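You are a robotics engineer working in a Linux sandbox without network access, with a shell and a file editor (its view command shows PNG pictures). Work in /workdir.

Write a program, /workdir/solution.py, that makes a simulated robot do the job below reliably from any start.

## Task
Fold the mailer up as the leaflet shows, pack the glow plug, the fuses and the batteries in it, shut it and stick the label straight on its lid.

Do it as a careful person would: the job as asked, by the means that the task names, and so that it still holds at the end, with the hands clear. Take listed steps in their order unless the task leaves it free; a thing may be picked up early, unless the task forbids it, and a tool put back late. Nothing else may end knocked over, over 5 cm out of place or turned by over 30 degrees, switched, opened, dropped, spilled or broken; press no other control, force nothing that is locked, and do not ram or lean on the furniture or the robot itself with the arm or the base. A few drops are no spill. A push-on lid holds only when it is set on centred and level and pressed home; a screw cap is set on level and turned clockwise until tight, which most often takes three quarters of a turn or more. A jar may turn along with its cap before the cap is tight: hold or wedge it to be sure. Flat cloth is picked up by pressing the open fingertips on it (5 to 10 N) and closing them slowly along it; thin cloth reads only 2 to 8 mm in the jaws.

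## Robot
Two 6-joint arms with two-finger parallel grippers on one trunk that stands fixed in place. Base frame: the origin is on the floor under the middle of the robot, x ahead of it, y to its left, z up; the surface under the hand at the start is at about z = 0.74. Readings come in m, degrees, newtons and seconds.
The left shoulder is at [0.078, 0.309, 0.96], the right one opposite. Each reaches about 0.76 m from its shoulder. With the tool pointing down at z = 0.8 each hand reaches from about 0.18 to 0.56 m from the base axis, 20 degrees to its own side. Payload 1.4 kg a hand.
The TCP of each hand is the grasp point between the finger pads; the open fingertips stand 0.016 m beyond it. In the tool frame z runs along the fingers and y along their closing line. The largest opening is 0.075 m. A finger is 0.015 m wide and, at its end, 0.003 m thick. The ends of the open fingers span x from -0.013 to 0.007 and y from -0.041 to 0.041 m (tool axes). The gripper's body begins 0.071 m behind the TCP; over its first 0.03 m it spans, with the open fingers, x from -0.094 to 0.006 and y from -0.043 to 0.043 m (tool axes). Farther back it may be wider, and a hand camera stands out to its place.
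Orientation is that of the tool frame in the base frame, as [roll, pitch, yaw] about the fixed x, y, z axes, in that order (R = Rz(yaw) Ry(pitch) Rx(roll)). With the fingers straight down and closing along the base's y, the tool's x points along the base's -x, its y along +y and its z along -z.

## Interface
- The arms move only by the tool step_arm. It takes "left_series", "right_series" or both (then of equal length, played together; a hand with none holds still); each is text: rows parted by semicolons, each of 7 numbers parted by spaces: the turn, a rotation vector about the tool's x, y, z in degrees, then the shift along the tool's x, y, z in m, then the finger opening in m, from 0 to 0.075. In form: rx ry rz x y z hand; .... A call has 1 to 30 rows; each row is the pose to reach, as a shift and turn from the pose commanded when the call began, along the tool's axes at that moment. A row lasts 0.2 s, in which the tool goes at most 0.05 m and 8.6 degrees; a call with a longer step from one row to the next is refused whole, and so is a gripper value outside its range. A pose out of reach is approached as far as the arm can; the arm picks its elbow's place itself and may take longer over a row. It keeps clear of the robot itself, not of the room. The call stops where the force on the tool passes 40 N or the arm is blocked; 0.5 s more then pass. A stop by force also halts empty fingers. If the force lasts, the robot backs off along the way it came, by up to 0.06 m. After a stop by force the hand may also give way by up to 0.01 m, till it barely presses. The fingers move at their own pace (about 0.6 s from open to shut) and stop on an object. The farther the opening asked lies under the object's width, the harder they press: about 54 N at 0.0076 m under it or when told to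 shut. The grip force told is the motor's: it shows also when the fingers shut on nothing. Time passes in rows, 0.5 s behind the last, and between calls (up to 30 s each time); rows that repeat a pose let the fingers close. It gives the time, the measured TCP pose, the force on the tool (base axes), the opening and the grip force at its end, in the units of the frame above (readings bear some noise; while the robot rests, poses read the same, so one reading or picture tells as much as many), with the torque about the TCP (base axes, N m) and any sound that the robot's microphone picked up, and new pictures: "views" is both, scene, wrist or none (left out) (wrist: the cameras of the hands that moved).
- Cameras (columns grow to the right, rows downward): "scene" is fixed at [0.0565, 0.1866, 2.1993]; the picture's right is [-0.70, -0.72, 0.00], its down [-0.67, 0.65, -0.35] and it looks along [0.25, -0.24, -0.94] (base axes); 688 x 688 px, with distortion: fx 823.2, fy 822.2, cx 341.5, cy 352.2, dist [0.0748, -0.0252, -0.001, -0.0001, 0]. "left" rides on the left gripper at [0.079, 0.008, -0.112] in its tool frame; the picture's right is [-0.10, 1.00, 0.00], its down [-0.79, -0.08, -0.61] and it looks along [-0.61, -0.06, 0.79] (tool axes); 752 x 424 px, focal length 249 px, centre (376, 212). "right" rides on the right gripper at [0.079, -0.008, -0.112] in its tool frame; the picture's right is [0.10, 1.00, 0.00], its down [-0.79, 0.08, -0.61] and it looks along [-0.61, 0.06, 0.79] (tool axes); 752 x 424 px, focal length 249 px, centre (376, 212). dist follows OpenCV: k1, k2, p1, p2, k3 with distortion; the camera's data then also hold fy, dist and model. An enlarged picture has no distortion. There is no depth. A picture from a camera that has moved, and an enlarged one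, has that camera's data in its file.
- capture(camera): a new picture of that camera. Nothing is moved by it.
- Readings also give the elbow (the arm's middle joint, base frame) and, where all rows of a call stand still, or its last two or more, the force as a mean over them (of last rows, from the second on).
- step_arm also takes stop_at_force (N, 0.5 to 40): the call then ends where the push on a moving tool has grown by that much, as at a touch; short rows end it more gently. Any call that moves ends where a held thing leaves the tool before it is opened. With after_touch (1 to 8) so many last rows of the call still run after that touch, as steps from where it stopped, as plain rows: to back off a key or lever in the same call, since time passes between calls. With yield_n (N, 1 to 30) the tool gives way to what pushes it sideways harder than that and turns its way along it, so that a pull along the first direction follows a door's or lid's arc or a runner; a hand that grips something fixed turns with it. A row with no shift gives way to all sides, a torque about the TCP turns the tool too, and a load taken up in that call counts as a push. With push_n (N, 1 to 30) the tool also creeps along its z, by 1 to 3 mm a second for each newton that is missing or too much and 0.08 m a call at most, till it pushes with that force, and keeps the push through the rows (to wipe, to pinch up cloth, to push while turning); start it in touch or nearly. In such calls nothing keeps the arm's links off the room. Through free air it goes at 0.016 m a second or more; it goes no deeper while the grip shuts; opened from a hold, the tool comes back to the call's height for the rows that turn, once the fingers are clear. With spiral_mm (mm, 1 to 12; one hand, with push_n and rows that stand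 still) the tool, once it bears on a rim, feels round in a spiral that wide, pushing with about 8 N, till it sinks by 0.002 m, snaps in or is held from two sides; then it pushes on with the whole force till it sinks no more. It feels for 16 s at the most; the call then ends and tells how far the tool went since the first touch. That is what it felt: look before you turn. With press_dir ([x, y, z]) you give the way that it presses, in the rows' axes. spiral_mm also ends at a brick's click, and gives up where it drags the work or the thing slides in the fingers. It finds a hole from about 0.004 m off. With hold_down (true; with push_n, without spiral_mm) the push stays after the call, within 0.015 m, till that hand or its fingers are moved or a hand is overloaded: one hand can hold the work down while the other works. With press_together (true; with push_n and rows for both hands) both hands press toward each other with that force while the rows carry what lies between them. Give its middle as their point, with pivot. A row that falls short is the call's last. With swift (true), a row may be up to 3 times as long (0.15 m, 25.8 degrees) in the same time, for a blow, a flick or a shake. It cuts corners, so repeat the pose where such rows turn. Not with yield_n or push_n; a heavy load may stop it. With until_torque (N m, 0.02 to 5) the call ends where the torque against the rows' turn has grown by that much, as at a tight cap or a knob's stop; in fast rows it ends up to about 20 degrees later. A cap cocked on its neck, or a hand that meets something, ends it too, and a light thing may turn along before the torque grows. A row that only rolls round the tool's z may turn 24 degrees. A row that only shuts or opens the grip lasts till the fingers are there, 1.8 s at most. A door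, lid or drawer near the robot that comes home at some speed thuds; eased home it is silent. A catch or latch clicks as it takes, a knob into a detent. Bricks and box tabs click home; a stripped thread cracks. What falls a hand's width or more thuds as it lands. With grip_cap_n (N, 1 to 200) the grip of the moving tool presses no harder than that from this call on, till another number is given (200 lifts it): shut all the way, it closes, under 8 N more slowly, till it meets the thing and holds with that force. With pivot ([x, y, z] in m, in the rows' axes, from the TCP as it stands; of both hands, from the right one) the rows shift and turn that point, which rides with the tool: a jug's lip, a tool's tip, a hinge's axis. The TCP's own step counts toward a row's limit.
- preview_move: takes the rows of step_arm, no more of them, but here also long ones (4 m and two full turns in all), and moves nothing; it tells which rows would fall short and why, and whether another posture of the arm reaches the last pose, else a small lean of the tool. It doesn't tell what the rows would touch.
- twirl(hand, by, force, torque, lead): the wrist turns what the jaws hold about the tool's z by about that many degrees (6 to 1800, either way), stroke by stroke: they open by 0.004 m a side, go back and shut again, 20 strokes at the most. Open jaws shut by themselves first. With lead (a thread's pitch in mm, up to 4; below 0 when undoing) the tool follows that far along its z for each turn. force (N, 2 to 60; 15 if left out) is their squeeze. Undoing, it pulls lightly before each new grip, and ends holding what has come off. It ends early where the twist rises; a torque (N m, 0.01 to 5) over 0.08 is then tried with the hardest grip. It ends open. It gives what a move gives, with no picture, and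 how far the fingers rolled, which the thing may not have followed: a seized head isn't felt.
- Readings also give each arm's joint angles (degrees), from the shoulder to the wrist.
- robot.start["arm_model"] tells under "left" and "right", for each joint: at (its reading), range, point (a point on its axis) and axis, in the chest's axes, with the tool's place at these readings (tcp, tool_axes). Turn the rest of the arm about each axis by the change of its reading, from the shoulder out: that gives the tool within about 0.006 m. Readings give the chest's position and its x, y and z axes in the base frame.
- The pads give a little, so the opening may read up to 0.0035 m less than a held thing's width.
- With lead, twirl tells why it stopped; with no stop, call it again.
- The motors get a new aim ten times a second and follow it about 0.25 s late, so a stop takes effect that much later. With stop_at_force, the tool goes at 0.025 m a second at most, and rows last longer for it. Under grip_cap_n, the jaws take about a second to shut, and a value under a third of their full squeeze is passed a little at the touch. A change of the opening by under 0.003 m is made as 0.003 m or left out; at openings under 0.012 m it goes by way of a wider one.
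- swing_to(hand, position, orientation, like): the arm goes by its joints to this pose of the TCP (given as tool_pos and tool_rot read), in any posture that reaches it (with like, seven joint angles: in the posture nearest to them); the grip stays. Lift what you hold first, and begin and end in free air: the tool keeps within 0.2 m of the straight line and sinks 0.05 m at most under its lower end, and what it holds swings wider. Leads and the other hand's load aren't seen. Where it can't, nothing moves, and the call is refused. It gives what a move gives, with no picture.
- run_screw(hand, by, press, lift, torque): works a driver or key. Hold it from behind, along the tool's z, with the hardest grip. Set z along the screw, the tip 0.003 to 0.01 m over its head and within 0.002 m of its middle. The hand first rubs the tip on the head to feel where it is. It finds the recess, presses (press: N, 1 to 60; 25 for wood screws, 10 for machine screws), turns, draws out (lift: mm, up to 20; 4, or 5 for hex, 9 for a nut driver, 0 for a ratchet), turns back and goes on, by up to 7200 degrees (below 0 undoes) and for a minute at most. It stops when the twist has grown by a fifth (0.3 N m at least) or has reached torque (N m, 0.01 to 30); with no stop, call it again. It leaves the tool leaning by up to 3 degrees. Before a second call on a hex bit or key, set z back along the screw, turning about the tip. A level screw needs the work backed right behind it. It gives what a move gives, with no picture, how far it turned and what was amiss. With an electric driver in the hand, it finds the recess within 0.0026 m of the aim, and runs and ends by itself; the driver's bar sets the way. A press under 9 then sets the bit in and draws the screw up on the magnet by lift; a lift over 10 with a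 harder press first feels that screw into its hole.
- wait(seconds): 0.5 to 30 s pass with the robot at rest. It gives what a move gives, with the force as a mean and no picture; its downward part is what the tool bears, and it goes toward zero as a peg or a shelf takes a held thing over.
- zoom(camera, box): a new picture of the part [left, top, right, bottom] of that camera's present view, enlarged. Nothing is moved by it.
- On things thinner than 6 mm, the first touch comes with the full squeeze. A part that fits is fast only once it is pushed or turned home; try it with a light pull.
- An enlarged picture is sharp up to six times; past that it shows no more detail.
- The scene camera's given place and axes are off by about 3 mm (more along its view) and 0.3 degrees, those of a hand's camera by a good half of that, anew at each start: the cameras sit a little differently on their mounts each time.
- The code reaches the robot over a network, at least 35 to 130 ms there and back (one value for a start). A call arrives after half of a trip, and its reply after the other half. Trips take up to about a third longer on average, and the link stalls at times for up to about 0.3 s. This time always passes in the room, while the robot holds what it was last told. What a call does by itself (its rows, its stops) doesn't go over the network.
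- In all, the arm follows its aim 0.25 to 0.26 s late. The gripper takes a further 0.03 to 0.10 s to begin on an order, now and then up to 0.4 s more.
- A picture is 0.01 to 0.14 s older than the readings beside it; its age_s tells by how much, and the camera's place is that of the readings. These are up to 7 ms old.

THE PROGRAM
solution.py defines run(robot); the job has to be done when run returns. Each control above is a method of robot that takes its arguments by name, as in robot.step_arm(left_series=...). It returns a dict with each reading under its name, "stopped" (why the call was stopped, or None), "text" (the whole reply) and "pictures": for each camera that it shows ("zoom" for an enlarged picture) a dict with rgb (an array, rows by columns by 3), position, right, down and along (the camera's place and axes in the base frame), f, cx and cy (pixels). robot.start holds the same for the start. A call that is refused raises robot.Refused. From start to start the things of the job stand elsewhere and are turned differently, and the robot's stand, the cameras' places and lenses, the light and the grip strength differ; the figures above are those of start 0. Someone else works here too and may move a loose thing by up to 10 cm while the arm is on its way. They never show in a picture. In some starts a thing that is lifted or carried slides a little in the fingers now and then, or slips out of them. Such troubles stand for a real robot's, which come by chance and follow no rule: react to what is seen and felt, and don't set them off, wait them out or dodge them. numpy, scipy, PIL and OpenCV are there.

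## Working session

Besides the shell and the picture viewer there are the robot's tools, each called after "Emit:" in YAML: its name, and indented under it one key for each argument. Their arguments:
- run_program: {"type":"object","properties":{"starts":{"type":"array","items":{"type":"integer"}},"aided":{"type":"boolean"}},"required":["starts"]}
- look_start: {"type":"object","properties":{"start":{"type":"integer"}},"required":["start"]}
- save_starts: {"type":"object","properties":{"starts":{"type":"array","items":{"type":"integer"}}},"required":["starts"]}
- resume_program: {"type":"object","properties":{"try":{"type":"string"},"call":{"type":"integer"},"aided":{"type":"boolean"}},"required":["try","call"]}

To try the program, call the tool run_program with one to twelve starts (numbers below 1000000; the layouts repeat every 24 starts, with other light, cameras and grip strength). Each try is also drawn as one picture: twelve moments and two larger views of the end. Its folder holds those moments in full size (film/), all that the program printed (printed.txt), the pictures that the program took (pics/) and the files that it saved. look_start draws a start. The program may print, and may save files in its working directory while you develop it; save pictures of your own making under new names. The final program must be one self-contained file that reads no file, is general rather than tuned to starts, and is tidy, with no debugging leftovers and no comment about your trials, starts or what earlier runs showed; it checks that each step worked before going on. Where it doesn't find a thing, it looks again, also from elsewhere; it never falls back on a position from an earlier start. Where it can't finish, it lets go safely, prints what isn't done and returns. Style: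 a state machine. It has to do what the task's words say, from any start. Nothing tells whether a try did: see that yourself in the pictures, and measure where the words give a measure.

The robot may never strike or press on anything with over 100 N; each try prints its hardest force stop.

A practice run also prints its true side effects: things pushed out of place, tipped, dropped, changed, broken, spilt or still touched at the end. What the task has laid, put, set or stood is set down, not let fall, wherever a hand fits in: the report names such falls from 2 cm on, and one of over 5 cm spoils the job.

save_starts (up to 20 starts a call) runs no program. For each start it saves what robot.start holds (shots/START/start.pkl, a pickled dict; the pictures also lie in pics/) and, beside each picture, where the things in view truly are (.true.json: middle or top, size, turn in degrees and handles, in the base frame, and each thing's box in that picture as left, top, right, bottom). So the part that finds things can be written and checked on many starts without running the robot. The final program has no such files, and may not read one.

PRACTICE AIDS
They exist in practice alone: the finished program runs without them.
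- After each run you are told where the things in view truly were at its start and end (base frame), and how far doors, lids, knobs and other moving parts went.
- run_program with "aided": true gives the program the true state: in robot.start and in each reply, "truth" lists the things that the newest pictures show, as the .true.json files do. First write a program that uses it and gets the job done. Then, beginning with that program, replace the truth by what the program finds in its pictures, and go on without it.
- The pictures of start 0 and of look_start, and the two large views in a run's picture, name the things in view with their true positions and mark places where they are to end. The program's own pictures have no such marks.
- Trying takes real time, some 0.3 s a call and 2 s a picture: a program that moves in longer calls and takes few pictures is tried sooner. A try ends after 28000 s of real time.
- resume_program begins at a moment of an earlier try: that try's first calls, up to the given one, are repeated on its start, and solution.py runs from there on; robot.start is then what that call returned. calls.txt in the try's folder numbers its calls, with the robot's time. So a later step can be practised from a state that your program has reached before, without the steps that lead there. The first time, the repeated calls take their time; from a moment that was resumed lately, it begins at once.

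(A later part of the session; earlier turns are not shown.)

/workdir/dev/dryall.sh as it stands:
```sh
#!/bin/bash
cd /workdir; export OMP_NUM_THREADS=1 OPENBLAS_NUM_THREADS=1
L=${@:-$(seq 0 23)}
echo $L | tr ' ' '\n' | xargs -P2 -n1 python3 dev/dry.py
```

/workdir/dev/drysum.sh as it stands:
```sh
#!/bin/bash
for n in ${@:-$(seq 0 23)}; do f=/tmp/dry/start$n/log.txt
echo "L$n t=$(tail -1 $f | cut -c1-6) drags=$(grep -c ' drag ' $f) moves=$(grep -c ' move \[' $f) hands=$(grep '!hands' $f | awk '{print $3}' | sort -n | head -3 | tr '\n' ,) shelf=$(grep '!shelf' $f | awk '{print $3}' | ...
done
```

```bash
cd /workdir && sed -n 1,300p src/40_skills.py
```

```text
# ---------------------------------------------------------------- skills

HOLD = 22       # the force with which a hand holds the mailer down
DRAG = 10       # that with which a fingertip bears on what it drags


def shelf_distance(X):
    """How near points come to the shelf that the robot's arms stand on."""
    return np.max([X[:, 0] - 155, abs(X[:, 1]) - 425, X[:, 2] - 170], 0).min()


def apart(X, Y):
    return cKDTree(X).query(Y)[0].min()


def longest(tracks):
    """Of hands, each with a track, the first with the longest one."""
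    arm, track = max(tracks, key=lambda entry: len(entry[1]))
    if len(track) < 2:
        raise Trouble('the mailer is out of reach')
    return arm, track


class Worker:
    """The movements that the job is made of. Poses are given in the mailer's frame."""

    def __init__(self, robot):
        self.rig = Rig(robot)
        self.left, self.right = self.rig.arms['left'], self.rig.arms['right']
        self.hand = {1: self.right, -1: self.left}
        self.mailer = Tracker(self.rig)
        self.angles = self.mailer.angles
        self.cartons, self.label = goods(), Label()
        self.things = self.cartons + [self.label]
        self.tabs = Counter()               # by a side's sign: how many of its two tabs have clicked home
        self.wings_enough = 86              # from this angle on, a wing is expected to slip inside its wall
        self.near, self.far = 348, 625      # from where to where ahead of the robot the table is known to be free

    def at(self, T):
        return self.mailer.M @ T

    def way(self, v):
        return self.mailer.M[:3, :3] @ v

    def where(self, arm):
        return inv(self.mailer.M) @ arm.true_pose()

    @staticmethod
    def up(arm, height):
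        """The path on which a hand eases off and rises to a height."""
        path = Path(arm).by(NO_FORCE, rows=1 + int(np.linalg.norm(arm.force) > 8))
        rise = height - path.pose[2, 3]
        return path.by(UP * rise, within=np.inf) if rise > 3 else path

    def room(self, X, but=None):
        """How near points come to the robot's own shelf or the things on the table."""
        things = [thing.distance(X).min() for thing in self.things if thing.T is not None and thing is not but]
        return min([shelf_distance(X)] + things)

    def clearance(self, arm, poses, shape=None, but=None):
        """How near a hand in these poses comes to the mailer or to anything else."""
        X = np.vstack([arm.body(T, shape) for T in poses])
        return min(self.room(X, but), card_distance(self.angles, apply(inv(self.mailer.M), X)))

    def other(self, arm):
        return self.left if arm is self.right else self.right

    def nearest_first(self):
        return (self.left, self.right) if self.mailer.M[1, 3] > 0 else (self.right, self.left)

    def route(self, arm, T, height=80, alone=True):
        """A path that rises to a height and goes on to a pose of the base frame, by a detour where it must."""
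        other = self.other(arm).body(self.other(arm).true_pose())

        def room(poses):
            hands = [apart(arm.body(step), other) - 14 for step in poses if alone]
            return min([self.clearance(arm, poses)] + hands)

        start = self.up(arm, height).pose
        enough = min(22, room([start, T]) - 3)
        detours = [np.zeros(3), UP * 70, self.way([0, -110, 0]), np.array([-70, 0, 30]), np.array([-110, 0, 90]), np.array([0, 90 * arm.side, 20])]
        ways = [(shifted(start, a), shifted(T, b)) for a in detours for b in detours]
        paths = []
        for A, B in sorted(ways, key=lambda w: gap(start, w[0])[0] + gap(*w)[0] + gap(w[1], T)[0]):
            path = self.up(arm, height).grip(0)
            first = len(path.rows) - 1
            if all(max(gap(start, step)) <= 1 or arm.posture(step) is not None for step in (A, B, T)):
                for step in (A, B, T):
                    if max(gap(path.pose, step)) > 1.5:
                        path.swing(step)
                paths.append((room([arm.forward(row[0]) for row in path.rows[first:]]), path))
                if paths[-1][0] >= enough:
                    break
        if not paths:
            raise Trouble('the %s hand cannot reach its place' % arm.name)
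        return max(paths, key=lambda entry: entry[0])[1]

    def go(self, *goals, height=80, **options):
        """Takes hands to poses of the base frame. One waits for the other as long as it takes to keep them apart."""
        paths = [self.route(arm, T, height, len(goals) == 1) for arm, T in goals]
        if len(paths) == 2:
            tracks = [[path.arm.body(path.arm.forward(row[0])) for row in path.rows] for path in paths]

            def merit(delay):
                n = max(map(len, tracks)) + abs(delay)
                rows = [np.clip(np.arange(n) - max(0, way * delay), 0, len(track) - 1) for track, way in zip(tracks, (1, -1))]
                return min(45, *[apart(tracks[0][i], tracks[1][j]) for i, j in zip(*rows)]) - abs(delay) / 10

            delay = max((0, 4, -4, 9, -9, len(tracks[1]), -len(tracks[0])), key=merit)
            paths[delay < 0].rows[:0] = paths[delay < 0].rows[:1] * abs(delay)
        self.rig.play(*paths, **options)
        self.rig.rest()
        for arm, T in goals:
            if arm.slack or gap(arm.true_pose(), T)[0] > 25:
                LOG('RESYNC', arm.name, arm.slack, (arm.true_pose() - T)[:3, 3])
                self.rig.swing_to(arm, arm.aim - arm.offset)

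    def park(self, *arms, beyond=()):
        """Takes hands out to their own sides, beyond the mailer and these poses, from where their cameras overlook it."""
        y = np.clip([T[1, 3] for T in (self.mailer.M, *beyond)], -130, 160)
        self.go(*[(arm, pose([300, arm.side * (305 + max(arm.side * y)), 190], attitude(130 * arm.side, (150 * arm.side, 12)))) for arm in arms])

    def look(self):
        """Checks the mailer's place and creases with the hands' cameras."""
        if not self.mailer.observe(*map(self.rig.picture, HANDS)):
            raise Trouble('the mailer is not to be seen')

    def review(self, *creases):
        """Looks at the whole mailer from both sides, with an open mind about these creases."""
        self.park(self.left, self.right)
        self.mailer.expect({name: self.angles[name] for name in creases}, UNSURE)
        self.look()

    def approach(self, height, *goals, **options):
        """Takes hands to this height above their places and looks; again if the mailer has been moved."""
        for _ in range(3):
            before = self.mailer.M
            self.go(*[(arm, self.at(raised(T, height))) for arm, T in goals], height=max(height, 80), **options)
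            self.look()
            if max(gap(before, self.mailer.M)) < 15:
                return
        raise Trouble('the mailer does not lie still')

    def hold(self, arm, T, force, against=NO_FORCE):
        """A hand comes down on the card and presses."""
        T = self.at(T)
        against = self.way(against)
        path = Path(arm).grip(0).to(shifted(T, UP * 12), rows=3).dwell().to(T, -UP * 2, rows=2).dwell()
        self.rig.play(path.to(T, (against - UP * force) / 2, rows=2))
        if abs(arm.true_pose()[2, 3] - T[2, 3]) > 14:
            raise Trouble('the %s hand did not come down on the card' % arm.name)
        excess = np.clip(arm.felt[2] - force / 2, -4, 10)
        self.rig.play(Path(arm).to(T, against - UP * (force - excess), rows=2))
        REP('hold', arm)

    def pinch(self, arm, T, depth=45, force=30):
        """Takes a panel between the fingers."""
        self.rig.play(Path(arm).grip(30).to(self.at(shifted(T, -T[:3, 2] * depth)), rows=2).to(self.at(T), step=15))
        self.rig.settle(arm, self.at(T), 2.5)
        self.rig.play(Path(arm).grip(0).dwell(3), grip_cap_n=force)
        REP('pinched', arm)
        if arm.width < 1:
            raise Trouble('the fingers missed the card')

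    def unpinch(self, arm):
        path = Path(arm).to(arm.true_pose(), rows=2).grip(30).dwell(3)
        self.rig.play(path.by(-path.pose[:3, 2] * 60), grip_cap_n=200)

    def clamp(self, arm, sign):
        """Draws the ears at one side together, which stands the front and the back wall upright."""
        bias = 0
        for _ in range(5):
            walls = np.array([self.angles[name] for name in WALLS])
            reach = next((r for r in range(35, 45) if on_ears(self.angles, sign, r)[1] < OPEN), 45)
            path = Path(arm)
            for t in np.r_[0, 0, np.linspace(0, 1, 9)]:
                T, opening = on_ears({**self.angles, **dict(zip(WALLS, walls + t * (94 - walls)))}, sign, reach)
                above = not path.rows
                path.grip(opening).to(self.at(shifted(T, [0, bias, 10 * above])), -UP * min(14, 1.5 * len(path.rows)), rows=1 + 2 * above)
            self.rig.play(path.dwell())
            REP('clamped', arm)
            self.mailer.expect({name: 88 for name in WALLS}, UNSURE)
            self.look()
            front, back = (self.angles[name] for name in WALLS)
            if min(front, back) > 82.5:
                return
            bias += np.clip(0.25 * (front - back), -2.5, 2.5)
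            self.rig.play(self.up(arm, 80))
            self.mailer.expect({name: min(self.angles[name], 76) for name in WALLS}, 6)
            self.look()
        raise Trouble('the front and the back wall do not come upright')

    def withdraw(self, height, *arms):
        self.rig.play(*[self.up(arm, height) for arm in arms])
        self.look()

    def touch(self, move):
        """One hand holds the mailer, and the other comes against the card where the bend begins."""
        arm, holder, bend = self.hand[move.sign], self.hand[-move.sign], move.bend
        touch, aside = bend.pose(bend.start), bend.aside(bend.start)
        above, beside = move.above, move.beside
        if move.holding == 'pinch':
            self.park(arm)
            self.approach(90, (holder, move.held))
            self.pinch(holder, move.held)
            self.rig.play(Path(holder).to(holder.true_pose(), -UP * 16, rows=2))
            self.approach(80, (arm, above))
        elif move.holding == 'clamp':
            self.approach(90, (holder, move.held), (arm, above))
            self.clamp(holder, -move.sign)
        else:
            self.approach(80, (holder, move.held), (arm, above))
            self.hold(holder, move.held, np.clip(4.5 * bend.push, 19, HOLD), aside * min(6, 2 + bend.inward))
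        self.mailer.expect({name: self.angles[name] for name in bend.outcome(bend.start)}, 5)
        self.mailer.expect({bend.crease: bend.start}, UNSURE)
        height = touch[2, 3] - standing(touch[:3, :3], 0, 0, 0, bend.opening(bend.start))[2, 3]
        down = -UP * np.interp(height, [0, 3], [3.5 if isinstance(bend, Lift) else 1, 0])
        path = Path(arm).grip(bend.opening(bend.start)).to(self.at(above)).to(self.at(blend(above, beside, 0.75))).to(self.at(beside), down, rows=2)
        self.rig.play(path.to(self.at(touch), down - self.way(aside) * bend.inward, rows=3).dwell())
        error = self.where(arm)[:3, 3] - touch[:3, 3]
        LOG('touch', bend.crease, error, 'F', self.mailer.M[:3, :3].T @ arm.felt)
        if isinstance(bend, Lift):
            bend.shift = np.clip(error, -6, 6)

    def follow(self, arm, bend, start, goal):
        path = Path(arm)
        for angle in np.linspace(start, goal, int((goal - start) / 11) + 2)[1:]:
            path.grip(bend.opening(angle)).to(self.at(bend.pose(angle)), self.way(bend.force(angle)), 10 if isinstance(bend, Lift) else 30)
        return path

    def stroke(self, arm, bend, goal):
        """Bends a crease towards the goal, harder while the fingers lag behind, and tells the angle reached."""
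        angles = np.arange(bend.start, goal + 30)
        places = np.array([bend.pose(angle)[:3, 3] for angle in angles])
        marks = [bend.start] + [mark for mark in (60, 100, 125) if bend.start + 20 < mark < goal - 12] + [goal] * 4
        for start, mark in zip(marks, marks[1:]):
            self.rig.play(self.follow(arm, bend, start, mark))
            here = self.where(arm)[:3, 3]
            misses = np.linalg.norm(places - here, axis=1)
            reached = angles[misses.argmin()]
            REP('   stroke %.0f/%.0f off %.0f push %.1f out %.1f' % (reached, mark, misses.min(), bend.push, bend.outward), arm)
            if misses.min() > 32 or reached > goal - 2 - bend.inward / 2:
                break
            along, across = bend.directions(reached)
            bend.push += np.clip(0.2 * (bend.pose(mark)[:3, 3] - here) @ across, -1, 2)
            if reached > 50:
                bend.outward += np.clip(0.2 * (places[misses.argmin()] - here) @ along, -1, 1.5)
        return reached

    def release(self, arm, bend, angle):
        """The fingers go back with the card until it stays, and get clear of it."""
        path, rest = Path(arm), bend.left_at(angle)
        for step in np.linspace(angle, rest, int((angle - rest) / 15) + 2)[1:]:
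            path.to(self.at(shifted(bend.pose(step), bend.aside(step) * 12 * isinstance(bend, Lift))))
        self.mailer.expect(bend.outcome(angle), 6)
        self.rig.play(path.by(self.way(bend.aside(rest)) * 12).by(-path.pose[:3, 2] * 55))

    def fold(self, move):
        """Bends a crease past the angle at which it is to stay, lets it set, and looks at it."""
        arm = self.hand[move.sign]
        self.touch(move)
        reached = self.stroke(arm, move.bend, move.goal)
        if move.goal > 60:
            self.rig.wait(3)
            REP('   dwell', arm)
        self.release(arm, move.bend, reached)
        self.let_off(move)

    def let_off(self, move):
        """Both hands rise from the mailer after a move, and look at it."""
        arm, holder = self.hand[move.sign], self.hand[-move.sign]
        if move.holding == 'pinch':
            self.rig.play(self.up(arm, 90))
            self.unpinch(holder)
        self.withdraw(90, arm, holder)

    def prise(self, move):
        """Presses on the card, draws the other finger in to a flat panel's edge, and tips the hand back."""
        arm, bend = self.hand[move.sign], move.bend
        self.park(self.other(arm))
        self.approach(50, (arm, bend.first))
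        T = self.at(bend.first)
        self.rig.play(Path(arm).grip(OPEN).to(shifted(T, UP * 8), rows=3))
        self.rig.settle(arm, shifted(T, UP * 8))
        self.rig.play(Path(arm).to(T, -UP * 2, rows=2).to(T, -UP * 20, rows=3).dwell())
        self.rig.play(Path(arm).grip(OPEN - 13).dwell(3), grip_cap_n=30)
        REP('prise', arm)
        bend.first, bend.width = pose(self.where(arm)[:3, 3], bend.first[:3, :3]), arm.width
        rest = bend.left_at(move.goal)
        path = Path(arm).grip(40).dwell(2)
        for angle in np.linspace(bend.start, move.goal, 8)[1:]:
            path.to(self.at(bend.pose(angle)), -UP * 21)
        self.rig.play(path.dwell(2), grip_cap_n=9)
        REP('prised', arm)
        self.mailer.expect({bend.crease: rest}, UNSURE)
        self.rig.play(Path(arm).to(self.at(bend.pose(rest)), -UP * 4).grip(OPEN).dwell(2))
        self.rig.play(Path(arm).by(self.way(AWAY[bend.panel]) * 4).by(UP * 60), grip_cap_n=200)
        self.look()
```

```bash
cd /workdir && sed -n 301,560p src/40_skills.py
```

```text
    def roll(self, move):
        """Raises a side, rolls it in between the front and the back wall, and draws its tabs into their slots."""
        arm, roll = self.hand[move.sign], move.bend
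        self.touch(move)
        self.rig.play(self.follow(arm, roll, roll.start, 155))
        self.mailer.expect({roll.crease: 50, roll.top: 45, roll.panel: 15}, UNSURE)
        for parting in (6, 12):
            self.rig.play(self.part_walls(move, parting))
            self.rig.play(self.follow(arm, roll, 155, 220).dwell(2))
            REP('curled', arm)
            if self.where(arm)[2, 3] < roll.pose(220)[2, 3] + 13:
                self.rig.play(self.follow(arm, roll, 220, move.goal).dwell(), self.part_walls(move, -parting - 2))
                REP('rolled', arm)
                self.mailer.expect({roll.crease: 57, roll.top: 50, roll.panel: 62}, UNSURE)
                self.lock(arm, move.sign)
                break
            self.rig.play(Path(arm).grip(roll.opening(155)).to(self.at(roll.pose(155)), rows=4))
            self.rig.play(self.part_walls(move, -parting))
        self.rig.play(self.up(arm, 80 if self.tabs[move.sign] else 125))
        REP('up', arm)
        self.let_off(move)

    def part_walls(self, move, by):
        """The path on which the holding hand moves the front and the back wall apart."""
        holder = self.hand[-move.sign]
        if move.holding == 'clamp':
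            return Path(holder).grip(max(holder.opening + by, 13)).dwell(2)
        return Path(holder).by(NO_FORCE, force=holder.force + self.way([0, -by / 3, 0]), rows=2)

    def lock(self, arm, sign):
        """Fingers astride a rolled side work at it until its tabs click home, and open."""
        before, place = self.rig.clicks, arm.true_pose()[:3, 3]
        place[2] = min(place[2], 20)
        for pinch in (8, 6, 10, 5, 8):
            self.squeeze(arm, sign, place)
            if 4 < arm.width < 11 and self.rig.clicks < before + 2:
                self.draw_down(arm, pinch)
            if arm.width < 4 or self.rig.clicks > before:
                break
            self.rig.play(Path(arm).to(arm.true_pose()).grip(arm.width + 6).dwell())
        self.count_tabs(sign, self.rig.clicks - before)
        self.rig.play(Path(arm).to(arm.true_pose(), rows=2).grip(arm.width + 22).dwell(2), grip_cap_n=200)

    def count_tabs(self, sign, clicks):
        """Two tabs in their slots lock a side, and two locked sides the walls between them."""
        self.tabs[sign] += clicks
        if self.tabs[sign]:
            self.mailer.know(double_wall(sign), 3 * (self.tabs[sign] < 2))
        if min(self.tabs[1], self.tabs[-1]) >= 2:
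            self.mailer.know(dict.fromkeys(WALLS, 90), 0)

    def squeeze(self, arm, sign, place):
        """Shuts a double wall. The hand rocks outward meanwhile, which lifts the tabs over the base."""
        inward, outward, upright = (pose(place, self.way(leaning(31, lean, sign))) for lean in (-7, 4, 0))
        self.rig.play(Path(arm).to(inward, step=10).grip(0).dwell(2).to(outward, rows=3).dwell().to(upright).dwell(), grip_cap_n=25)
        REP('squeezed', arm)

    def draw_down(self, arm, pinch):
        """Grips a shut double wall so lightly that the fingers slide down it, and take the inner wall along."""
        self.rig.play(Path(arm).to(arm.true_pose()).grip(arm.width + 4).dwell())
        self.rig.play(Path(arm).grip(0).dwell(4), grip_cap_n=pinch)
        REP('regripped %d' % pinch, arm)
        self.rig.play(Path(arm).by(-UP * 2, force=-UP * 21, rows=5).dwell())
        REP('slid', arm)

    def seat(self, arm, sign, y):
        """Presses a double wall down by its top, which drives its tabs home."""
        T, before = standing(leaning(28, 0, sign), sign * 88.5, y, WALL + 1), self.rig.clicks
        self.approach(85, (arm, T))
        self.hold(arm, T, 18)
        self.rig.play(Path(arm).dwell(3))
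        self.count_tabs(sign, self.rig.clicks - before)
        self.withdraw(85, arm)

    def relock(self, arm, sign):
        """Takes a double wall between the fingers again, and works at its tabs."""
        T = pose([sign * 88, 0, 20], leaning(31, 0, sign))
        self.approach(85, (arm, T))
        self.rig.play(Path(arm).grip(36).dwell(3).to(self.at(T), step=15))
        self.lock(arm, sign)
        self.withdraw(90, arm)

    def crease_flap(self, arm, holder, sign):
        """Takes the flap between the fingers and turns it over as far as the wrist allows."""
        def grasp(lid, flap):
            return self.at(on_flap({**self.angles, 'lid': lid, 'flap': flap}, sign))

        def through(*stages):
            path = Path(arm)
            for lid, flap in between(stages):
                path.to(grasp(lid, flap))
            return path

        T = on_flap(self.angles, sign)
        self.approach(80, (arm, shifted(T, -T[:3, 2] * 55)), (holder, on_wall(-sign)))
        self.hold(holder, on_wall(-sign), 20)
        start = self.angles['lid'], self.angles['flap']
        self.pinch(arm, on_flap(self.angles, sign), 52)
        far = next(flap for flap in range(104, 60, -2) if arm.solve(grasp(-14, flap + 4), arm.aim)[1] < 1)
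        self.rig.play(through(start, (-14, far)).dwell(2))
        REP('turned %d' % far, arm)
        self.rig.wait(2)
        self.rig.play(through((-14, far), (0, KEPT * far)))
        self.unpinch(arm)
        self.mailer.expect({'flap': KEPT * far, 'lid': 0}, UNSURE)
        self.withdraw(90, holder)

    def astride(self, arm, sign, panel, *stages):
        """The path through stages of lid angle, flap angle, the hand's lean, its opening and its downward push."""
        path = Path(arm)
        for lid, flap, lean, opening, push in between(stages):
            T = on_corner({**self.angles, 'lid': lid, 'flap': flap}, sign, lean, opening, panel)
            path.grip(opening).to(self.at(T), -UP * push)
        return path

    def tuck(self, arm, sign):
        """Pinches the corner of lid and flap, and brings it down so that the flap goes in behind the front wall."""
        self.approach(0, (arm, shifted(on_corner(self.angles, sign, 10, 46, 'flap'), UP * 30)))
        lid, flap = self.angles['lid'], self.angles['flap']
        T = self.at(on_corner(self.angles, sign, 10, 46, 'flap'))
        self.rig.play(Path(arm).grip(46).to(shifted(T, UP * 15), rows=3))
        self.rig.settle(arm, shifted(T, UP * 15), 2)
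        self.rig.play(Path(arm).to(T, -UP, rows=2))
        REP('landed', arm)
        self.rig.play(self.astride(arm, sign, 'flap', (lid, flap, 10, 46, 1), (max(lid, 5), flap + 15, 10, 46, 5), (max(lid, 8), 95, 8, 46, 5),
                                   (max(lid, 14), 118, 3, 44, 5), (max(lid, 24), 120, 0, 36, 5), (max(lid, 30), 132, 5, 26, 3), (45, 132, 20, 26, 2.5),
                                   (72, 130, 45, 26, 2)), grip_cap_n=15)
        REP('over', arm)
        if gap(arm.true_pose(), arm.forward(arm.aim))[0] > 25:
            self.wings_enough = max(self.wings_enough, min(self.angles[side + ' wing'] for side in SIDES.values()) + 3)
            raise Trouble('a wing does not go in')
        self.rig.play(self.astride(arm, sign, 'lid', (72, 130, 45, 26, 2), (76, 100, 18, 36, 3), (80, 95, 15, 56, 4), (91, 90, 15, 56, 14)).dwell(3), grip_cap_n=200)
        self.rig.play(self.up(arm, 140))
        self.mailer.expect({'lid': 88, 'flap': 90}, UNSURE)
        self.look()

    def passable(self, arm, poses):
        """These poses, up to the first in which a hand cannot work on the mailer."""
        def fits(T):
            home, X = arm.points[0] - T[:3, 3], arm.body(T, UPPER_POINTS)
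            return (abs(wrap(bearing(T[:3, 0]) - bearing(home))) < 120 and np.linalg.norm(home[:2]) < 575
                    and X[:, 2].min() > 15 and shelf_distance(X) > 30 and self.room(arm.body(T)) > 12
                    and all(arm.posture(step) is not None for step in (T, raised(T, 90))))

        return list(takewhile(fits, poses))

    def trail(self, arm, spot, course):
        """The poses in which a fingertip can follow a spot of the mailer along a course, as far as it can."""
        places, best = [apply(M, spot) for M in course], []
        places = list(takewhile(lambda place: place[0] > self.near and np.linalg.norm((place - arm.points[0])[:2]) < 590, places))
        if len(places) < 2:
            return best
        home = bearing(arm.points[0] - places[0])
        for lean, camera in product((22, 36, 10, 50), (0, 50 * arm.side, -50 * arm.side, 95 * arm.side, -95 * arm.side)):
            poses = [standing(attitude(home + camera, (home, lean)), *place) for place in places]
            if len(best) < len(poses) and self.passable(arm, [poses[len(best)]]) and self.clearance(arm, poses[:1], UPPER_POINTS) > 12:
                best = max(best, self.passable(arm, poses), key=len)
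        return best

    def land(self, *tracks):
        """Sets shut fingers down, with care, at the starts of their tracks, and presses."""
        self.rig.play(*[Path(arm).grip(0).to(shifted(track[0], UP * 12), rows=3) for arm, track in tracks])
        for arm, track in tracks:
            self.rig.settle(arm, shifted(track[0], UP * 12), 2)
        self.rig.play(*[Path(arm).to(track[0], -UP * 2, rows=2).to(track[0], -UP * DRAG, rows=3).dwell() for arm, track in tracks])
        LOG('landed', *[((arm.true_pose() - track[0])[:3, 3], arm.felt) for arm, track in tracks])

    def haul(self, *tracks, down=0.0):
        """Hands follow their tracks in step, pressing down with this force, and make up for their lag in the end."""
        paths = [Path(arm) for arm, _ in tracks]
        for path, (_, track) in zip(paths, tracks):
            for A, B in zip(track, track[1:]):
                step = (B - A)[:3, 3]
                path.to(B, down * (0.5 * step / max(np.linalg.norm(step), 8) - UP), 45, rows=2)
        self.rig.play(*[path.dwell() for path in paths])
        for _ in range(2):
            lags = [(arm, (track[-1] - arm.true_pose())[:3, 3] * [1, 1, 0]) for arm, track in tracks]
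            REP('hauling lag %s' % [round(np.linalg.norm(lag)) for _, lag in lags], *[arm for arm, _ in lags])
            if not 5 < max(np.linalg.norm(lag) for _, lag in lags) < 40:
                break
            self.rig.play(*[Path(arm).by(lag, force=arm.force, rows=2).dwell() for arm, lag in lags])

    def lift_off(self, *arms):
        """Hands that have slid something relax where they are, and rise."""
        self.rig.play(*[Path(arm).to(arm.true_pose(), rows=3).by(UP * 80) for arm in arms])

    def reach_for(self, *tracks):
        """Takes hands above the starts of their tracks. Tells whether the mailer still lies where it did, and the tracks as they now lie."""
        before = self.mailer.M
        self.approach(90, *[(arm, inv(before) @ track[0]) for arm, track in tracks])
        if max(gap(before, self.mailer.M)) > 20:
            return []
        return [(arm, [self.at(inv(before) @ T) for T in track]) for arm, track in tracks]

    def steer(self, course):
        """Takes the mailer by its front wall along a course of poses, as far as one grip reaches."""
        tracks = [(arm, self.passable(arm, [M @ on_front(self.angles, camera, 18, 15) for M in course]))
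                  for camera in (0, 180) for arm in self.nearest_first()]
        arm, track = longest(tracks)
        G = inv(course[0]) @ track[0]
        self.park(self.other(arm), beyond=track)
        if self.reach_for((arm, track)):
            self.pinch(arm, G, force=20)
            held, start = shifted(G, (self.where(arm) - G)[:3, 3] * [1, 1, 0]), arm.true_pose()
            self.haul((arm, [M @ held for M in course[:len(track)]]))
            self.mailer.follow(held[:3, 3], arm.true_pose()[:3, 3], turn_of((arm.true_pose() @ inv(start))[:3, :3])[2])
            self.unpinch(arm)
            self.look()

    def slide(self, course):
        """Slides the mailer along a straight course with a fingertip, as far as it reaches."""
        spots = sorted(flat_spots(self.angles), key=lambda spot: np.linalg.norm(spot - MIDDLE[:3, 3]))[:6]
        arm, track = longest((arm, self.trail(arm, spot, course)) for spot in spots for arm in self.nearest_first())
        self.park(self.other(arm), beyond=track)
        self.drag_mailer((arm, track))

    def swivel(self, course):
        """Turns the mailer along a course with a fingertip of each hand, as far as they reach."""
        def clear(ends):
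            lines = [np.linspace(arm.points[0], T[:3, 3], 12)[:, :2] for arm, T in zip(arms, ends)]
            return apart(*lines) > 170 and apart(*[arm.body(T) for arm, T in zip(arms, ends)]) > 60

        def leverage(steps):
            return (len(steps) - 1) * gap(*steps[0])[0] if steps else 0

        arms, best = (self.left, self.right), []
        pairs = product(*[[self.trail(arm, spot, course[:9]) for spot in flat_spots(self.angles)] for arm in arms])
        for steps in sorted((list(zip(*pair)) for pair in pairs), key=leverage, reverse=True):
            if leverage(steps) > leverage(best):
                best = max(best, list(takewhile(clear, steps)), key=leverage)
        if not best:
            raise Trouble('the mailer is out of reach')
        self.drag_mailer(*zip(arms, zip(*best)))

    def drag_mailer(self, *tracks):
        """Fingertips drag the mailer along their tracks. It slips a little under them."""
        LOG('tracks', *[(arm.name, (inv(self.mailer.M) @ track[0])[:2, 3], track[0][:2, 3], track[-1][:2, 3], len(track), round(bearing(track[0][:3, 0])), round(np.degrees(np.arccos(-track[0][2, 2])))) for arm, track in tracks])
        if tracks := self.reach_for(*tracks):
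            self.land(*tracks)
            before = np.array([arm.true_pose()[:3, 3] for arm, _ in tracks])
            self.haul(*tracks, down=DRAG)
            after = before + 0.8 * ([arm.true_pose()[:3, 3] for arm, _ in tracks] - before)
            twist = wrap(bearing(after[-1] - after[0]) - bearing(before[-1] - before[0]))
            self.mailer.follow(apply(inv(self.mailer.M), before.mean(0)), after.mean(0), twist)
            LOG('hauled', self.mailer.x[24:27], true_place())
            self.lift_off(*[arm for arm, _ in tracks])
            self.look()
```

```bash
cd /workdir && cat src/50_plan.py src/60_job.py
```

```text
# ---------------------------------------------------------------- room to work in

CLOSING_PLACE = flat_pose(424, -5, -90)
AMPLE, ENOUGH = 24, 11              # the margin that a move is planned with, and that it is still made with


def legs(*stops):
    """Poses, close together, that lead from each stop to the next."""
    poses = [stops[0]]
    for A, B in zip(stops, stops[1:]):
        distance, angle = gap(A, B)
        poses += [blend(A, B, t) for t in np.linspace(0, 1, int(np.ceil(max(distance / 22, angle / 6) - 0.05)) + 1)[1:]]
    return poses


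def card_points(angles, poses):
    """Points on the edges of the mailer in each of these poses."""
    X = edge_places(angles, slice(None, None, 4), np.zeros(len(EDGE_PANEL[::4])))[0]
    return np.array([apply(M, X) for M in poses])


class Planner(Packer):
    """Finds the places at which the mailer can be worked on, and the ways to get it there and the cartons out of the way."""

    def __init__(self, robot):
        super().__init__(robot)
        self.side = 1           # where the lid lies while the front and the back wall are raised
        self.sites = {}         # by the name of a move: the mailer's place for it, and the points that it sweeps

    def swept(self, M, keys, angles):
        return np.vstack([self.hand[sign].body(M @ T) for sign, T in keys] + [card_points(angles, [M])[0]])

    def margin(self, M, keys, angles=None):
        """How well hands reach these poses with the mailer at M, and keep off the shelf and the feeder."""
        margins = []
        for sign, T in keys:
            arm = self.hand[sign]
            q = arm.posture(M @ T)
            if q is None:
                return -100
            margins.append(3 * np.minimum(q - arm.low, arm.high - q).min())
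        X = self.swept(M, keys, angles or self.angles)
        return min(*margins, shelf_distance(X), self.label.distance(X).min())

    def site(self, moves, places, start):
        """The place at which the most of these moves can be made in a row, and their number."""
        def merit(M):
            margins = []
            for move in moves:
                margins.append(self.margin(M, move.keys, move.bend.rest))
                if margins[-1] < AMPLE:
                    break
            good = [margin for margin in margins if margin >= AMPLE]
            distance, angle = gap(start, M)
            return len(good), min(good + [45] if good else margins) - distance / 12 - angle

        (count, _), M = max(((merit(M), M) for M in places), key=lambda entry: entry[0])
        return M, max(count, 1)

    def plan(self):
        """Chooses the mailer's places for all moves up to the rolled sides."""
        M = self.mailer.M
        self.near, self.far = min(self.near, M[0, 3] - 30), max(self.far, card_points(self.angles, [M])[..., 0].max() + 5)
        options = []
        for side in (1, -1):
            moves, angles = rehearse(self.angles, lambda angles: wall_move(angles, side))
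            places = [flat_pose(405, y, 90 - 90 * side) for y in range(-80, 161, 20)]
            first, count = self.site(moves, places, M) if moves else (M, 0)
            options.append(((count, -gap(M, first)[1]), side, moves, places))
        _, self.side, moves, places = max(options, key=lambda option: option[0])
        stages = [(moves, places), (rehearse(angles, lambda angles: ear_move(angles) or side_move(angles))[0],
                                    [flat_pose(x, y, -90) for x in (400, 420) for y in range(40, 201, 20)])]
        for moves, places in stages:
            while moves:
                goal, count = self.site(moves, places, M)
                way = card_points(moves[0].bend.rest, self.course(M, goal, moves[0].bend.rest)).reshape(-1, 3)
                for move in moves[:count]:
                    X = np.vstack([way, self.swept(goal, move.keys, move.bend.rest)])
                    self.sites[move.name], way = (goal, X[X[:, 2] < 50]), way[:0]
                LOG('site', goal[:2, 3], bearing(goal[:3, 0]), [(short(move.bend.crease), move.goal, int(self.margin(goal, move.keys, move.bend.rest))) for move in moves[:count]])
                M, moves = goal, moves[count:]

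    def course(self, M, goal, angles):
        """The mailer's poses on its way to a goal. Without a handle it slides or turns, and turns only where there is room."""
        if has_handle(angles):
            return legs(M, goal)
        start, end = M @ MIDDLE, goal @ MIDDLE
        distance, angle = gap(M, goal)
        if angle < (12 if distance > 25 else 4):
            return legs(M, shifted(M, (goal - M)[:3, 3]))
        pivots = [T[:3, 3] for T in (start, end) if 380 < T[0, 3] < 475 and -60 < T[1, 3] < 170]
        options = []
        for pivot in pivots + [(x, y, 0) for x in (390, 415, 440, 465) for y in range(-40, 161, 25)]:
            poses = [T @ inv(MIDDLE) for T in legs(start, pose(pivot, start[:3, :3]), pose(pivot, end[:3, :3]), end)]
            X = card_points(angles, poses)
            lack = (np.maximum(0, 28 - self.label.distance(X).min(1)) + np.maximum(0, X[..., 0].max(1) - self.far)
                    + np.maximum(0, 160 - X[..., 0].min(1)))
            slides = sum(np.linalg.norm(T[:3, 3] - pivot) > 1 for T in (start, end))
            options.append((len(poses) + 12 * slides + lack.sum() / 2, poses))
        return min(options, key=lambda option: option[0])[1]

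    def in_the_way(self, X):
        return [carton for carton in self.cartons if not carton.packed and carton.T is not None and carton.distance(X).min() < 24]

    def way_out(self, carton, zone, later):
        """What it costs to drag a carton out of a zone, and better out of a later one too; and the fingers' poses for it."""
        card = card_points(self.angles, [self.mailer.M])[0]
        others = np.vstack([other.rim() for other in self.cartons if other is not carton and other.T is not None] + [UP * 1000])
        least = [min(limit, carton.distance(X).min() - 1) for X, limit in ((card, 6), (others, 12))]
        options = []
        for x in range(int(np.clip(carton.T[0, 3], 310, 365)), 580, 22):
            for y in range(170, 525, 22):
                way = legs(carton.T, pose([x, y, carton.height], carton.T[:3, :3]))
                near = [np.array([carton.distance(X, T).min() for T in way]) for X in (card, others)]
                if len(way) > 1 and near[0].min() >= max(least[0], 0.5):
                    lacks = [(38 - carton.distance(X, way[-1]).min()) * weight for X, weight in ((zone, 30), (later, 5), (others, 10))]
                    options.append((22 * len(way) + np.maximum(lacks, 0).sum() + 300 * (near[1].min() < least[1]), way))
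        for cost, way in sorted(options, key=lambda option: option[0])[:40]:
            if self.carton_grasp(carton, way[-1]) is not None:
                poses = self.dragging(carton, way)
                if poses:
                    return cost, poses
        return np.inf, None

    def label_plan(self):
        """The way of holding the label, and the mailer's place, that leave the most room for peeling and laying it."""
        M, options = self.mailer.M, []
        places = [M] + [pose([425, y, 0], M[:3, :3]) for y in (0, -45, -90, -130)]
        for style in [(camera, lean, tilt) for tilt in (45, 33) for camera in (180, 0) for lean in (0, 20, -20, 40)]:
            poses = [self.label.T @ T for T in peeling(style)]
            postures = [self.right.posture(T) for T in poses]
            if any(q is None for q in postures):
                continue
            reach = min(3 * np.minimum(postures - self.right.low, self.right.high - postures).min(),
                        shelf_distance(np.vstack([self.right.body(T) for T in poses])))
            keys = [(1, T) for T in laying(style)[::3] + [shifted(laying(style)[0], UP * 45), BESIDE_LABEL]]
            keys += [(-1, T) for T in (on_label(10, 40), on_label(10, -38), shifted(on_label(10, 40), UP * 60))]
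            hands = apart(self.left.body(M @ on_label(8, 34)), self.right.body(M @ laying(style)[-1]))
            for place in places:
                merit = min(reach, self.margin(place, keys), hands - 25, 30) - gap(M, place)[0] / 25 - abs(style[1]) / 10 - (45 - style[2]) / 3
                options.append((merit, style, place))
        if not options:
            raise Trouble('the label is out of reach')
        LOG('label plan', max(options, key=lambda option: option[0])[:2])
        return max(options, key=lambda option: option[0])[1:]


# ---------------------------------------------------------------- the job

class GiveUp(Exception):
    """A step has failed too often."""


class Job(Planner):
    """The state machine. Each state does one thing and names the next state; take_stock goes by what has been seen."""

    def __init__(self, robot):
        super().__init__(robot)
        self.attempts = Counter()
        self.wanted = None          # the course on which the mailer is to be moved
        self.corrections = 0        # how many short moves of the mailer have been made in a row
        self.blocking = None        # the cartons to be moved, and the zone that they are to leave
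        self.inspected = False
        self.style = None           # how the label is held
        self.label_state = 'on the feeder'

    def run(self):
        state = 'survey'
        try:
            while state != 'done':
                state = self.step(state)
        except GiveUp as reason:
            print('Stopped:', reason)
            self.leave()
        for _, work in self.undone():
            print('Not done:', work)

    def step(self, state):
        try:
            return getattr(self, state)()
        except (Trouble, self.rig.robot.Refused) as trouble:
            LOG('TROUBLE', state, trouble)
            self.attempt('trouble in ' + state, 8, str(trouble))
            return 'recover'

    def attempt(self, name, limit, reason='it does not succeed'):
        """Counts an attempt at something, and tells how many went before."""
        self.attempts[name] += 1
        if self.attempts[name] > limit:
            raise GiveUp('%s: %s' % (name, reason))
        return self.attempts[name] - 1

    def undone(self):
        """The states whose work is not done, in their order, each with its work."""
        angles, shut = self.angles, self.angles['lid'] > 80
        steps = [('raise_walls', 'raising the front and the back wall', wall_move(angles, self.side)),
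                 ('fold_ears', 'folding the ears in', ear_move(angles)),
                 ('seat_tabs', 'pressing the tabs home', self.unseated()),
                 ('roll_sides', 'rolling the side walls in', side_move(angles)),
                 ('pack', 'packing the goods', not all(carton.packed for carton in self.cartons)),
                 ('fold_wings', 'folding the wings of the lid', not shut and wing_move(angles, self.wings_enough)),
                 ('fold_flap', 'folding the tuck flap', not shut and angles['flap'] < 42),
                 ('shut_lid', 'shutting the lid', not shut),
                 ('peel_label', 'peeling the label off', self.label_state == 'on the feeder'),
                 ('lay_label', 'laying the label on the lid', self.label_state in ('on the feeder', 'in the hand')),
                 ('smooth_label', 'sticking the label down straight', self.label_state != 'stuck')]
        return [(state, work) for state, work, pending in steps if pending]

    def unseated(self):
        return [sign for sign in SIDES if rolled(self.angles, sign) and self.tabs[sign] < 2]

    def take_stock(self):
        return (self.undone() + [('finish', '')])[0][0]

    # -------- getting ready

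    def survey(self):
        pictures = {name: Picture(data, name) for name, data in self.rig.robot.start['pictures'].items()}
        self.mailer.place(450, 0, 0)
        self.mailer.place(*self.mailer.search(pictures['scene'], (450, 0, 0), 200, 180), 6, 3)
        self.mailer.observe(pictures['scene'])
        self.mailer.observe(pictures['left'], pictures['right'])
        for thing in self.things:
            self.spot(thing, pictures['scene'])
        for arm in self.hand.values():
            self.rig.swing_to(arm, arm.posture(pose([330, 250 * arm.side, 170], attitude(150 * arm.side))))
        self.look()
        return 'lay_plan'

    def lay_plan(self):
        missing = [thing for thing in self.things if thing.T is None]
        if missing:
            self.find(*missing)
            self.park(self.left, self.right)
        self.plan()
        return 'take_stock'

    def head_for(self, goal, X=None):
        """The state that brings the mailer nearer to a goal, or clears the way there and the points X of cartons."""
        self.wanted = self.course(self.mailer.M, goal, self.angles)
        zone = card_points(self.angles, self.wanted).reshape(-1, 3)
        return self.clear(zone if X is None else np.vstack([zone, X])) or 'move_mailer'

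    def clear(self, zone):
        """The state that clears a zone of cartons, or None if there are none in it."""
        self.blocking = self.in_the_way(zone), zone
        return 'move_carton' if self.blocking[0] else None

    def move_carton(self):
        self.attempt('moving the cartons', 24)
        cartons, zone = self.blocking
        later = np.vstack([zone] + [X for name, (_, X) in self.sites.items() if name not in self.attempts and not self.inspected])
        ways = [(*self.way_out(carton, zone, later), carton) for carton in cartons]
        _, poses, carton = min(ways, key=lambda way: way[0])
        if poses is None:
            raise Trouble('the %s cannot be moved' % carton.name)
        LOG('drag', carton.name, poses[0][:2, 3], poses[-1][:2, 3], [round(way[0]) for way in ways if way[1]])
        if self.right.true_pose()[1, 3] > -150:
            self.park(self.right)
        self.drag(carton, poses)
        return 'take_stock'

    def move_mailer(self):
        self.attempt('moving the mailer', 20)
        LOG('move', self.wanted[0][:2, 3], bearing(self.wanted[0][:3, 0]), '->', self.wanted[-1][:2, 3], bearing(self.wanted[-1][:3, 0]))
        course = self.wanted
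        self.corrections = self.corrections + 1 if len(course) < 4 else 0
        turns = [gap(A, B)[1] > 0.1 for A, B in zip(course, course[1:])]
        leg = course[:(turns + [not turns[0]]).index(not turns[0]) + 1]
        if has_handle(self.angles):
            self.steer(course)
        elif turns[0]:
            self.swivel(leg)
        else:
            self.slide(leg)
        return 'take_stock'

    def lies_at(self, goal, distance, angle):
        """Whether the mailer lies within these bounds of a goal. They widen with each small correction that falls short."""
        return (gap(self.mailer.M, goal) < np.array([distance, angle]) * (1 + self.corrections / 4)).all()

    def make_room(self, move):
        """The state that makes room for a move, or None if it can be made where the mailer lies."""
        if move.name not in self.sites:
            return 'lay_plan'
        M, goal = self.mailer.M, self.sites[move.name][0]
        needed = 0 if self.lies_at(goal, 12, 5) else ENOUGH
        if self.lies_at(goal, 6, 4) or self.lies_at(goal, np.inf, 13) and self.margin(M, move.keys) > needed:
            return self.clear(self.swept(M, move.keys, self.angles))
        return self.head_for(goal, self.swept(goal, move.keys, self.angles))

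    def make_ready_to_close(self):
        """The state that brings the mailer to where it is packed and shut, or None if it is there."""
        return None if self.lies_at(CLOSING_PLACE, 20, 7) else self.head_for(CLOSING_PLACE)

    # -------- folding

    def make(self, move):
        if state := self.make_room(move):
            return state
        self.attempt(move.name, 5)
        if isinstance(move.bend, Roll):
            self.roll(move)
        elif isinstance(move.bend, Prise):
            self.prise(move)
        else:
            self.fold(move)
        return self.check(move)

    def check(self, move):
        """Takes a second look at a crease that does not clearly show the angle that a move was to leave it at."""
        crease = move.bend.crease
        if abs(self.angles[crease] - move.bend.outcome(move.goal)[crease]) > 14 or self.mailer.doubt[crease] > 5:
            self.review(crease)
        return 'take_stock'

    def raise_walls(self):
        return self.make(wall_move(self.angles, self.side))

    def fold_ears(self):
        return self.make(ear_move(self.angles))

    def roll_sides(self):
        return self.make(side_move(self.angles))

    def seat_tabs(self):
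        """Tabs that have not been heard to click are pressed home. If they stay silent throughout, they were home."""
        sign = self.unseated()[0]
        before = self.attempt('the tabs on the ' + SIDES[sign], 9)
        if before == 3:
            self.relock(self.hand[sign], sign)
        else:
            self.seat(self.hand[sign], sign, (0, -26, 22)[before % 3])
        if before >= 6 and rolled(self.angles, sign):
            self.count_tabs(sign, 2)
        return 'take_stock'

    # -------- packing

    def pack(self):
        if self.load:
            return 'set_carton_in'
        if state := self.make_ready_to_close():
            return state
        loose = [carton for carton in self.cartons if not carton.packed]
        if not self.inspected or any(carton.T is None for carton in loose):
            self.park(self.left)
            self.go((self.right, self.at(shifted(on_wall(1), [60, -10, 90]))))
            self.find(*loose)
            self.inspected = True
        next_ones = loose[:1] if loose[0].in_front else loose
        for carton in next_ones:
            G = self.carton_grasp(carton, carton.T)
            if G is not None:
                self.attempt('picking up the ' + carton.name, 8)
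                self.pick(carton, G)
                return 'pack'
        self.blocking = next_ones, card_points(self.angles, [self.mailer.M])[0]
        return 'move_carton'

    def set_carton_in(self):
        self.set_in()
        return 'check_packing'

    def check_packing(self):
        T = self.inspect()
        alone = not any(carton.packed for carton in self.cartons[1:])
        if T is not None and self.cartons[0].packed and alone and T[1, 3] > -24 and self.attempt('making room inside', 9) < 3:
            self.nudge(T)
            return 'check_packing'
        for carton in self.cartons:
            carton.T = None if carton.packed else carton.T
        return 'take_stock'

    # -------- shutting and labelling

    def fold_wings(self):
        if state := self.make_ready_to_close():
            return state
        move = wing_move(self.angles, self.wings_enough)
        if self.attempt(move.name, 7) % 2:
            self.wings_enough -= 3
        self.fold(move)
        return self.check(move)

    def fold_flap(self):
        if state := self.make_ready_to_close():
            return state
        self.attempt('folding the flap', 4)
        self.review('flap')
        self.crease_flap(self.right, self.left, 1)
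        return 'take_stock'

    def shut_lid(self):
        self.attempt('shutting the lid', 4)
        self.tuck(self.right, 1)
        return 'take_stock'

    def peel_label(self):
        self.style, place = self.label_plan()
        if not self.lies_at(place, 20, 5):
            return self.head_for(place)
        self.attempt('peeling the label', 6)
        self.park(self.left)
        if self.peel(self.style):
            self.label_state = 'in the hand'
        return 'take_stock'

    def lay_label(self):
        self.attempt('laying the label', 3)
        self.lay(self.style)
        self.label_state = 'on the lid'
        return 'take_stock'

    def smooth_label(self):
        self.attempt('smoothing the label', 2, 'it is not seen to lie straight on the lid')
        self.smooth()
        T = self.label_on_lid()
        if T is not None and abs(wrap(bearing(T[:3, 0]), 180)) < 10:
            self.label_state = 'stuck'
        return 'take_stock'

    def finish(self):
        self.park(self.left, self.right)
        self.look()
        return 'take_stock' if self.undone() else 'done'

    # -------- when something has gone wrong

    def let_go(self, arm):
        """A hand that carries nothing eases off, opens if it grips the card, and backs away along its fingers."""
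        path = Path(arm).to(arm.true_pose(), rows=2, within=np.inf)
        if arm.width > 1:
            path.grip(max(arm.opening, arm.width + 20)).dwell(3)
        back = np.clip(230 - path.pose[2, 3], 0, 85)
        self.rig.play(path.by(back * (UP / 4 - path.pose[:3, 2]), within=np.inf), grip_cap_n=200)
        self.rig.play(self.up(arm, 110))

    def recover(self):
        """Gets the hands clear and looks at everything afresh."""
        if self.load and self.left.width < 5:
            self.load, self.left.shape = None, HAND_POINTS
        busy = [self.left] * bool(self.load) + [self.right] * (self.label_state == 'in the hand')
        for arm in self.hand.values():
            if arm not in busy:
                self.let_go(arm)
        self.mailer.disturb(10, 4)
        self.review(*[name for name in WALLS + ('lid', 'flap') if self.angles['back'] > 8])
        if not self.sites:
            return 'lay_plan'
        if self.load:
            return 'take_stock'
        if self.inspected and not all(carton.packed for carton in self.cartons):
            self.inspected = False
            return 'check_packing'
        self.find(*[carton for carton in self.cartons if not carton.packed])
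        return 'take_stock'

    def leave(self):
        """Sets down what is held, and takes the hands away."""
        try:
            if self.load:
                self.go((self.left, shifted(self.load[1], UP * 30)))
                self.unload(self.load[1])
            for arm in self.hand.values():
                self.let_go(arm)
            self.park(self.left, self.right)
        except (Trouble, self.rig.robot.Refused) as trouble:
            print('The hands are not clear:', trouble)


def run(robot):
    Job(robot).run()
```

```bash
cd /workdir && sleep 45; cat /tmp/dry.out | tail -20; dev/drysum.sh 0 2 4 7
```

```text
L0 t=376.4  drags=3 moves=7 hands= shelf= 
L2 t=315.8  drags=3 moves=8 hands=23, shelf= 
L4 t=619.6  drags=2 moves=8 hands= shelf= 
L7 t=607.8  drags=2 moves=7 hands=9,13,18, shelf= 
```

```bash
cd /workdir && sleep 20; pgrep -f dry.py; dev/drysum.sh 0 2 4 7; for n in 0 2; do tail -5 /tmp/dry/start$n/log.txt | cut -c1-220; done; cat /tmp/dry.out
```

```text
6922
7091
7092
L0 t=515.8  drags=3 moves=7 hands= shelf= 509.0 PRINT Stopped: bending the right outer to 250 degrees: it does not succeed
L2 t=532.6  drags=3 moves=8 hands=23, shelf= 525.8 PRINT Stopped: bending the right outer to 250 degrees: it does not succeed
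L4 t= 63.2  drags=2 moves=3 hands= shelf= 
L7 t= 34.2  drags=1 moves=2 hands= shelf= 
515.8 PRINT Not done: folding the tuck flap
515.8 PRINT Not done: shutting the lid
515.8 PRINT Not done: peeling the label off
515.8 PRINT Not done: laying the label on the lid
515.8 PRINT Not done: sticking the label down straight
532.6 PRINT Not done: folding the tuck flap
532.6 PRINT Not done: shutting the lid
532.6 PRINT Not done: peeling the label off
532.6 PRINT Not done: laying the label on the lid
532.6 PRINT Not done: sticking the label down straight
```

```bash
cd /workdir && cat dev/dry.py; cat dev/x9.py; grep -n -A30 "roll_sides" /tmp/dry/start0/log.txt | cut -c1-200 | sed -n 60,130p
```

```text
# runs solution.py against a kinematic stand-in (no physics; looks are skipped)
import sys,os,pickle,glob,json,numpy as np
for n in map(int,sys.argv[1:]):
    d='/tmp/dry/start%d'%n;os.makedirs(d,exist_ok=True);os.chdir(d)
    G={};exec(compile(open('/workdir/solution.py').read(),'solution.py','exec'),G);DEV=G['DEV']
    truth={t['name']:t for f in glob.glob('/workdir/shots/%d/pics/*.true.json'%(n%24)) for t in json.load(open(f))['things']}
    OPEN={'left':75,'right':75}
    class Robot:
        class Refused(Exception): pass
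        def __init__(s):
            s.start=pickle.load(open('/workdir/shots/%d/start.pkl'%(n%24),'rb'));s.now={k:v for k,v in s.start.items() if k.startswith(('left_','right_','t'))and k!='text'};s.now['stopped']=None
        def step_arm(s,**k):
            for h in('left','right'):
                if h+'_series' in k: rows=len(k[h+'_series'].split(';'));OPEN[h]=float(k[h+'_series'].split()[-1])*1000
            if k.get('grip_cap_n')==8: DEV.worker.rig.clicks+=2
            s.now['t']+=.2*rows+.6;return dict(s.now)
        def capture(s,camera): return dict(s.now,pictures=s.start['pictures'])
        def swing_to(s,**k): s.now['t']+=2;return dict(s.now)
        def zoom(s,**k): return dict(s.now)
        def wait(s,**k): return dict(s.now)
    DEV.pics=False;DEV.log=open('log.txt','w');DEV.dry=True
    def take(self,r):
        for a in self.arms.values():
            a.angles=a.aim-a.offset+G['GEAR_GIVE']*a.torques(a.aim,a.force);a.reading=a.forward(a.angles);a.width=max(OPEN[a.name],3);w=DEV.worker
            for c in w.cartons if w else []:
                if OPEN[a.name]==0 and (c.T is not None and np.linalg.norm(c.T[:3,3]-a.true_pose()[:3,3])<7 or w.load and w.load[0] is c and a is w.left): a.width=c.size[1]
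        return r
    def sw(self,a,q): a.aim=q+a.offset;a.command=a.forward(q);take(self,None)
    def spot(self,th,p):
        if th.T is None: t=truth[th.name];th.T=G['pose'](np.array(t['centre'])*1000-G['UP']*740,G['turn'](G['UP']*t['yaw']))
        return True
    def inspect(self):
        self.approach(0,(self.left,G['OVERVIEW']))
        for c in self.cartons: c.packed=c.T is None
        return G['pose']([0,-30 if self.attempts['making room inside'] else -5,0])
    G['Packer'].spot=spot;G['Packer'].inspect=inspect;G['Packer'].label_on_lid=lambda s:np.eye(4);G['Label'].sight=lambda *a:None
    G['Rig'].swing_to=sw;G['Rig'].take=take;G['Worker'].look=lambda *a,**k:None;G['REP']=lambda *a:None;G['Picture'].__init__,pi=(lambda s,d,c:pi(s,d,c) if DEV.t==0 else None),G['Picture'].__init__
    G['Tracker'].camera,tc=(lambda s,p,x=None:tc(s,p,x) if DEV.t==0 else np.eye(4)),G['Tracker'].camera
    G['run'](Robot())
_step=Job.step
def step(self,state):
    n=DEV.n;t=time.time();A=dict(self.angles);new=_step(self,state)
    if DEV.n>n or getattr(DEV,'dry',0) and state!='take_stock' and time.time()-t>1:
        DEV.states=getattr(DEV,'states',0)+1;M=self.mailer.M;T=true_angles()
        LOG('--',state,*(['>',new] if new!='take_stock' else []),'|',*['%s=%.0f%s'%(short(k),v,'(%.0f)'%T[k] if k in T else '') for k,v in self.angles.items() if abs(v-A[k])>3 or abs(v-T.get(k,v))>6],'@%.0f,%.0f,%.0f'%(M[0,3],M[1,3],bearing(M[:3,0])),*([true_place()] if T else []),'c%d'%(DEV.n+DEV.snap))
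        if not getattr(DEV,'dry',0):
            if DEV.snap: SNAP(230)
            SAVE('%s%d'%(new,DEV.n))
    return 'done' if new in DEV.stop else new
Job.step=step;DEV.stop=();DEV.snap=True
def experiment(robot):
    w,name=begin(robot,Job)
    if name: Job.survey=lambda self:name.rstrip('0123456789')
    w.run()
```

```bash
cd /workdir && pkill -f dry.py; sed -i "s/k.get('grip_cap_n')==8/k.get('grip_cap_n')==25/" dev/dry.py && dev/dryall.sh 0 2 4 7 2>&1 | tail; dev/drysum.sh 0 2 4 7; tail -3 /tmp/dry/start0/log.txt | cut -c1-200
```

```text
L0 t=703.6  drags=3 moves=10 hands=23, shelf= 
L2 t=702.4  drags=3 moves=10 hands=21,23, shelf= 
L4 t=632.4  drags=3 moves=5 hands=24, shelf= 
L7 t=667.0  drags=2 moves=8 hands=9,16,21, shelf= 
684.8 -- lay_label | @425,-125,-90 c476
700.4 -- smooth_label | @425,-125,-90 c485
703.6 -- finish > done | @425,-125,-90 c487
```

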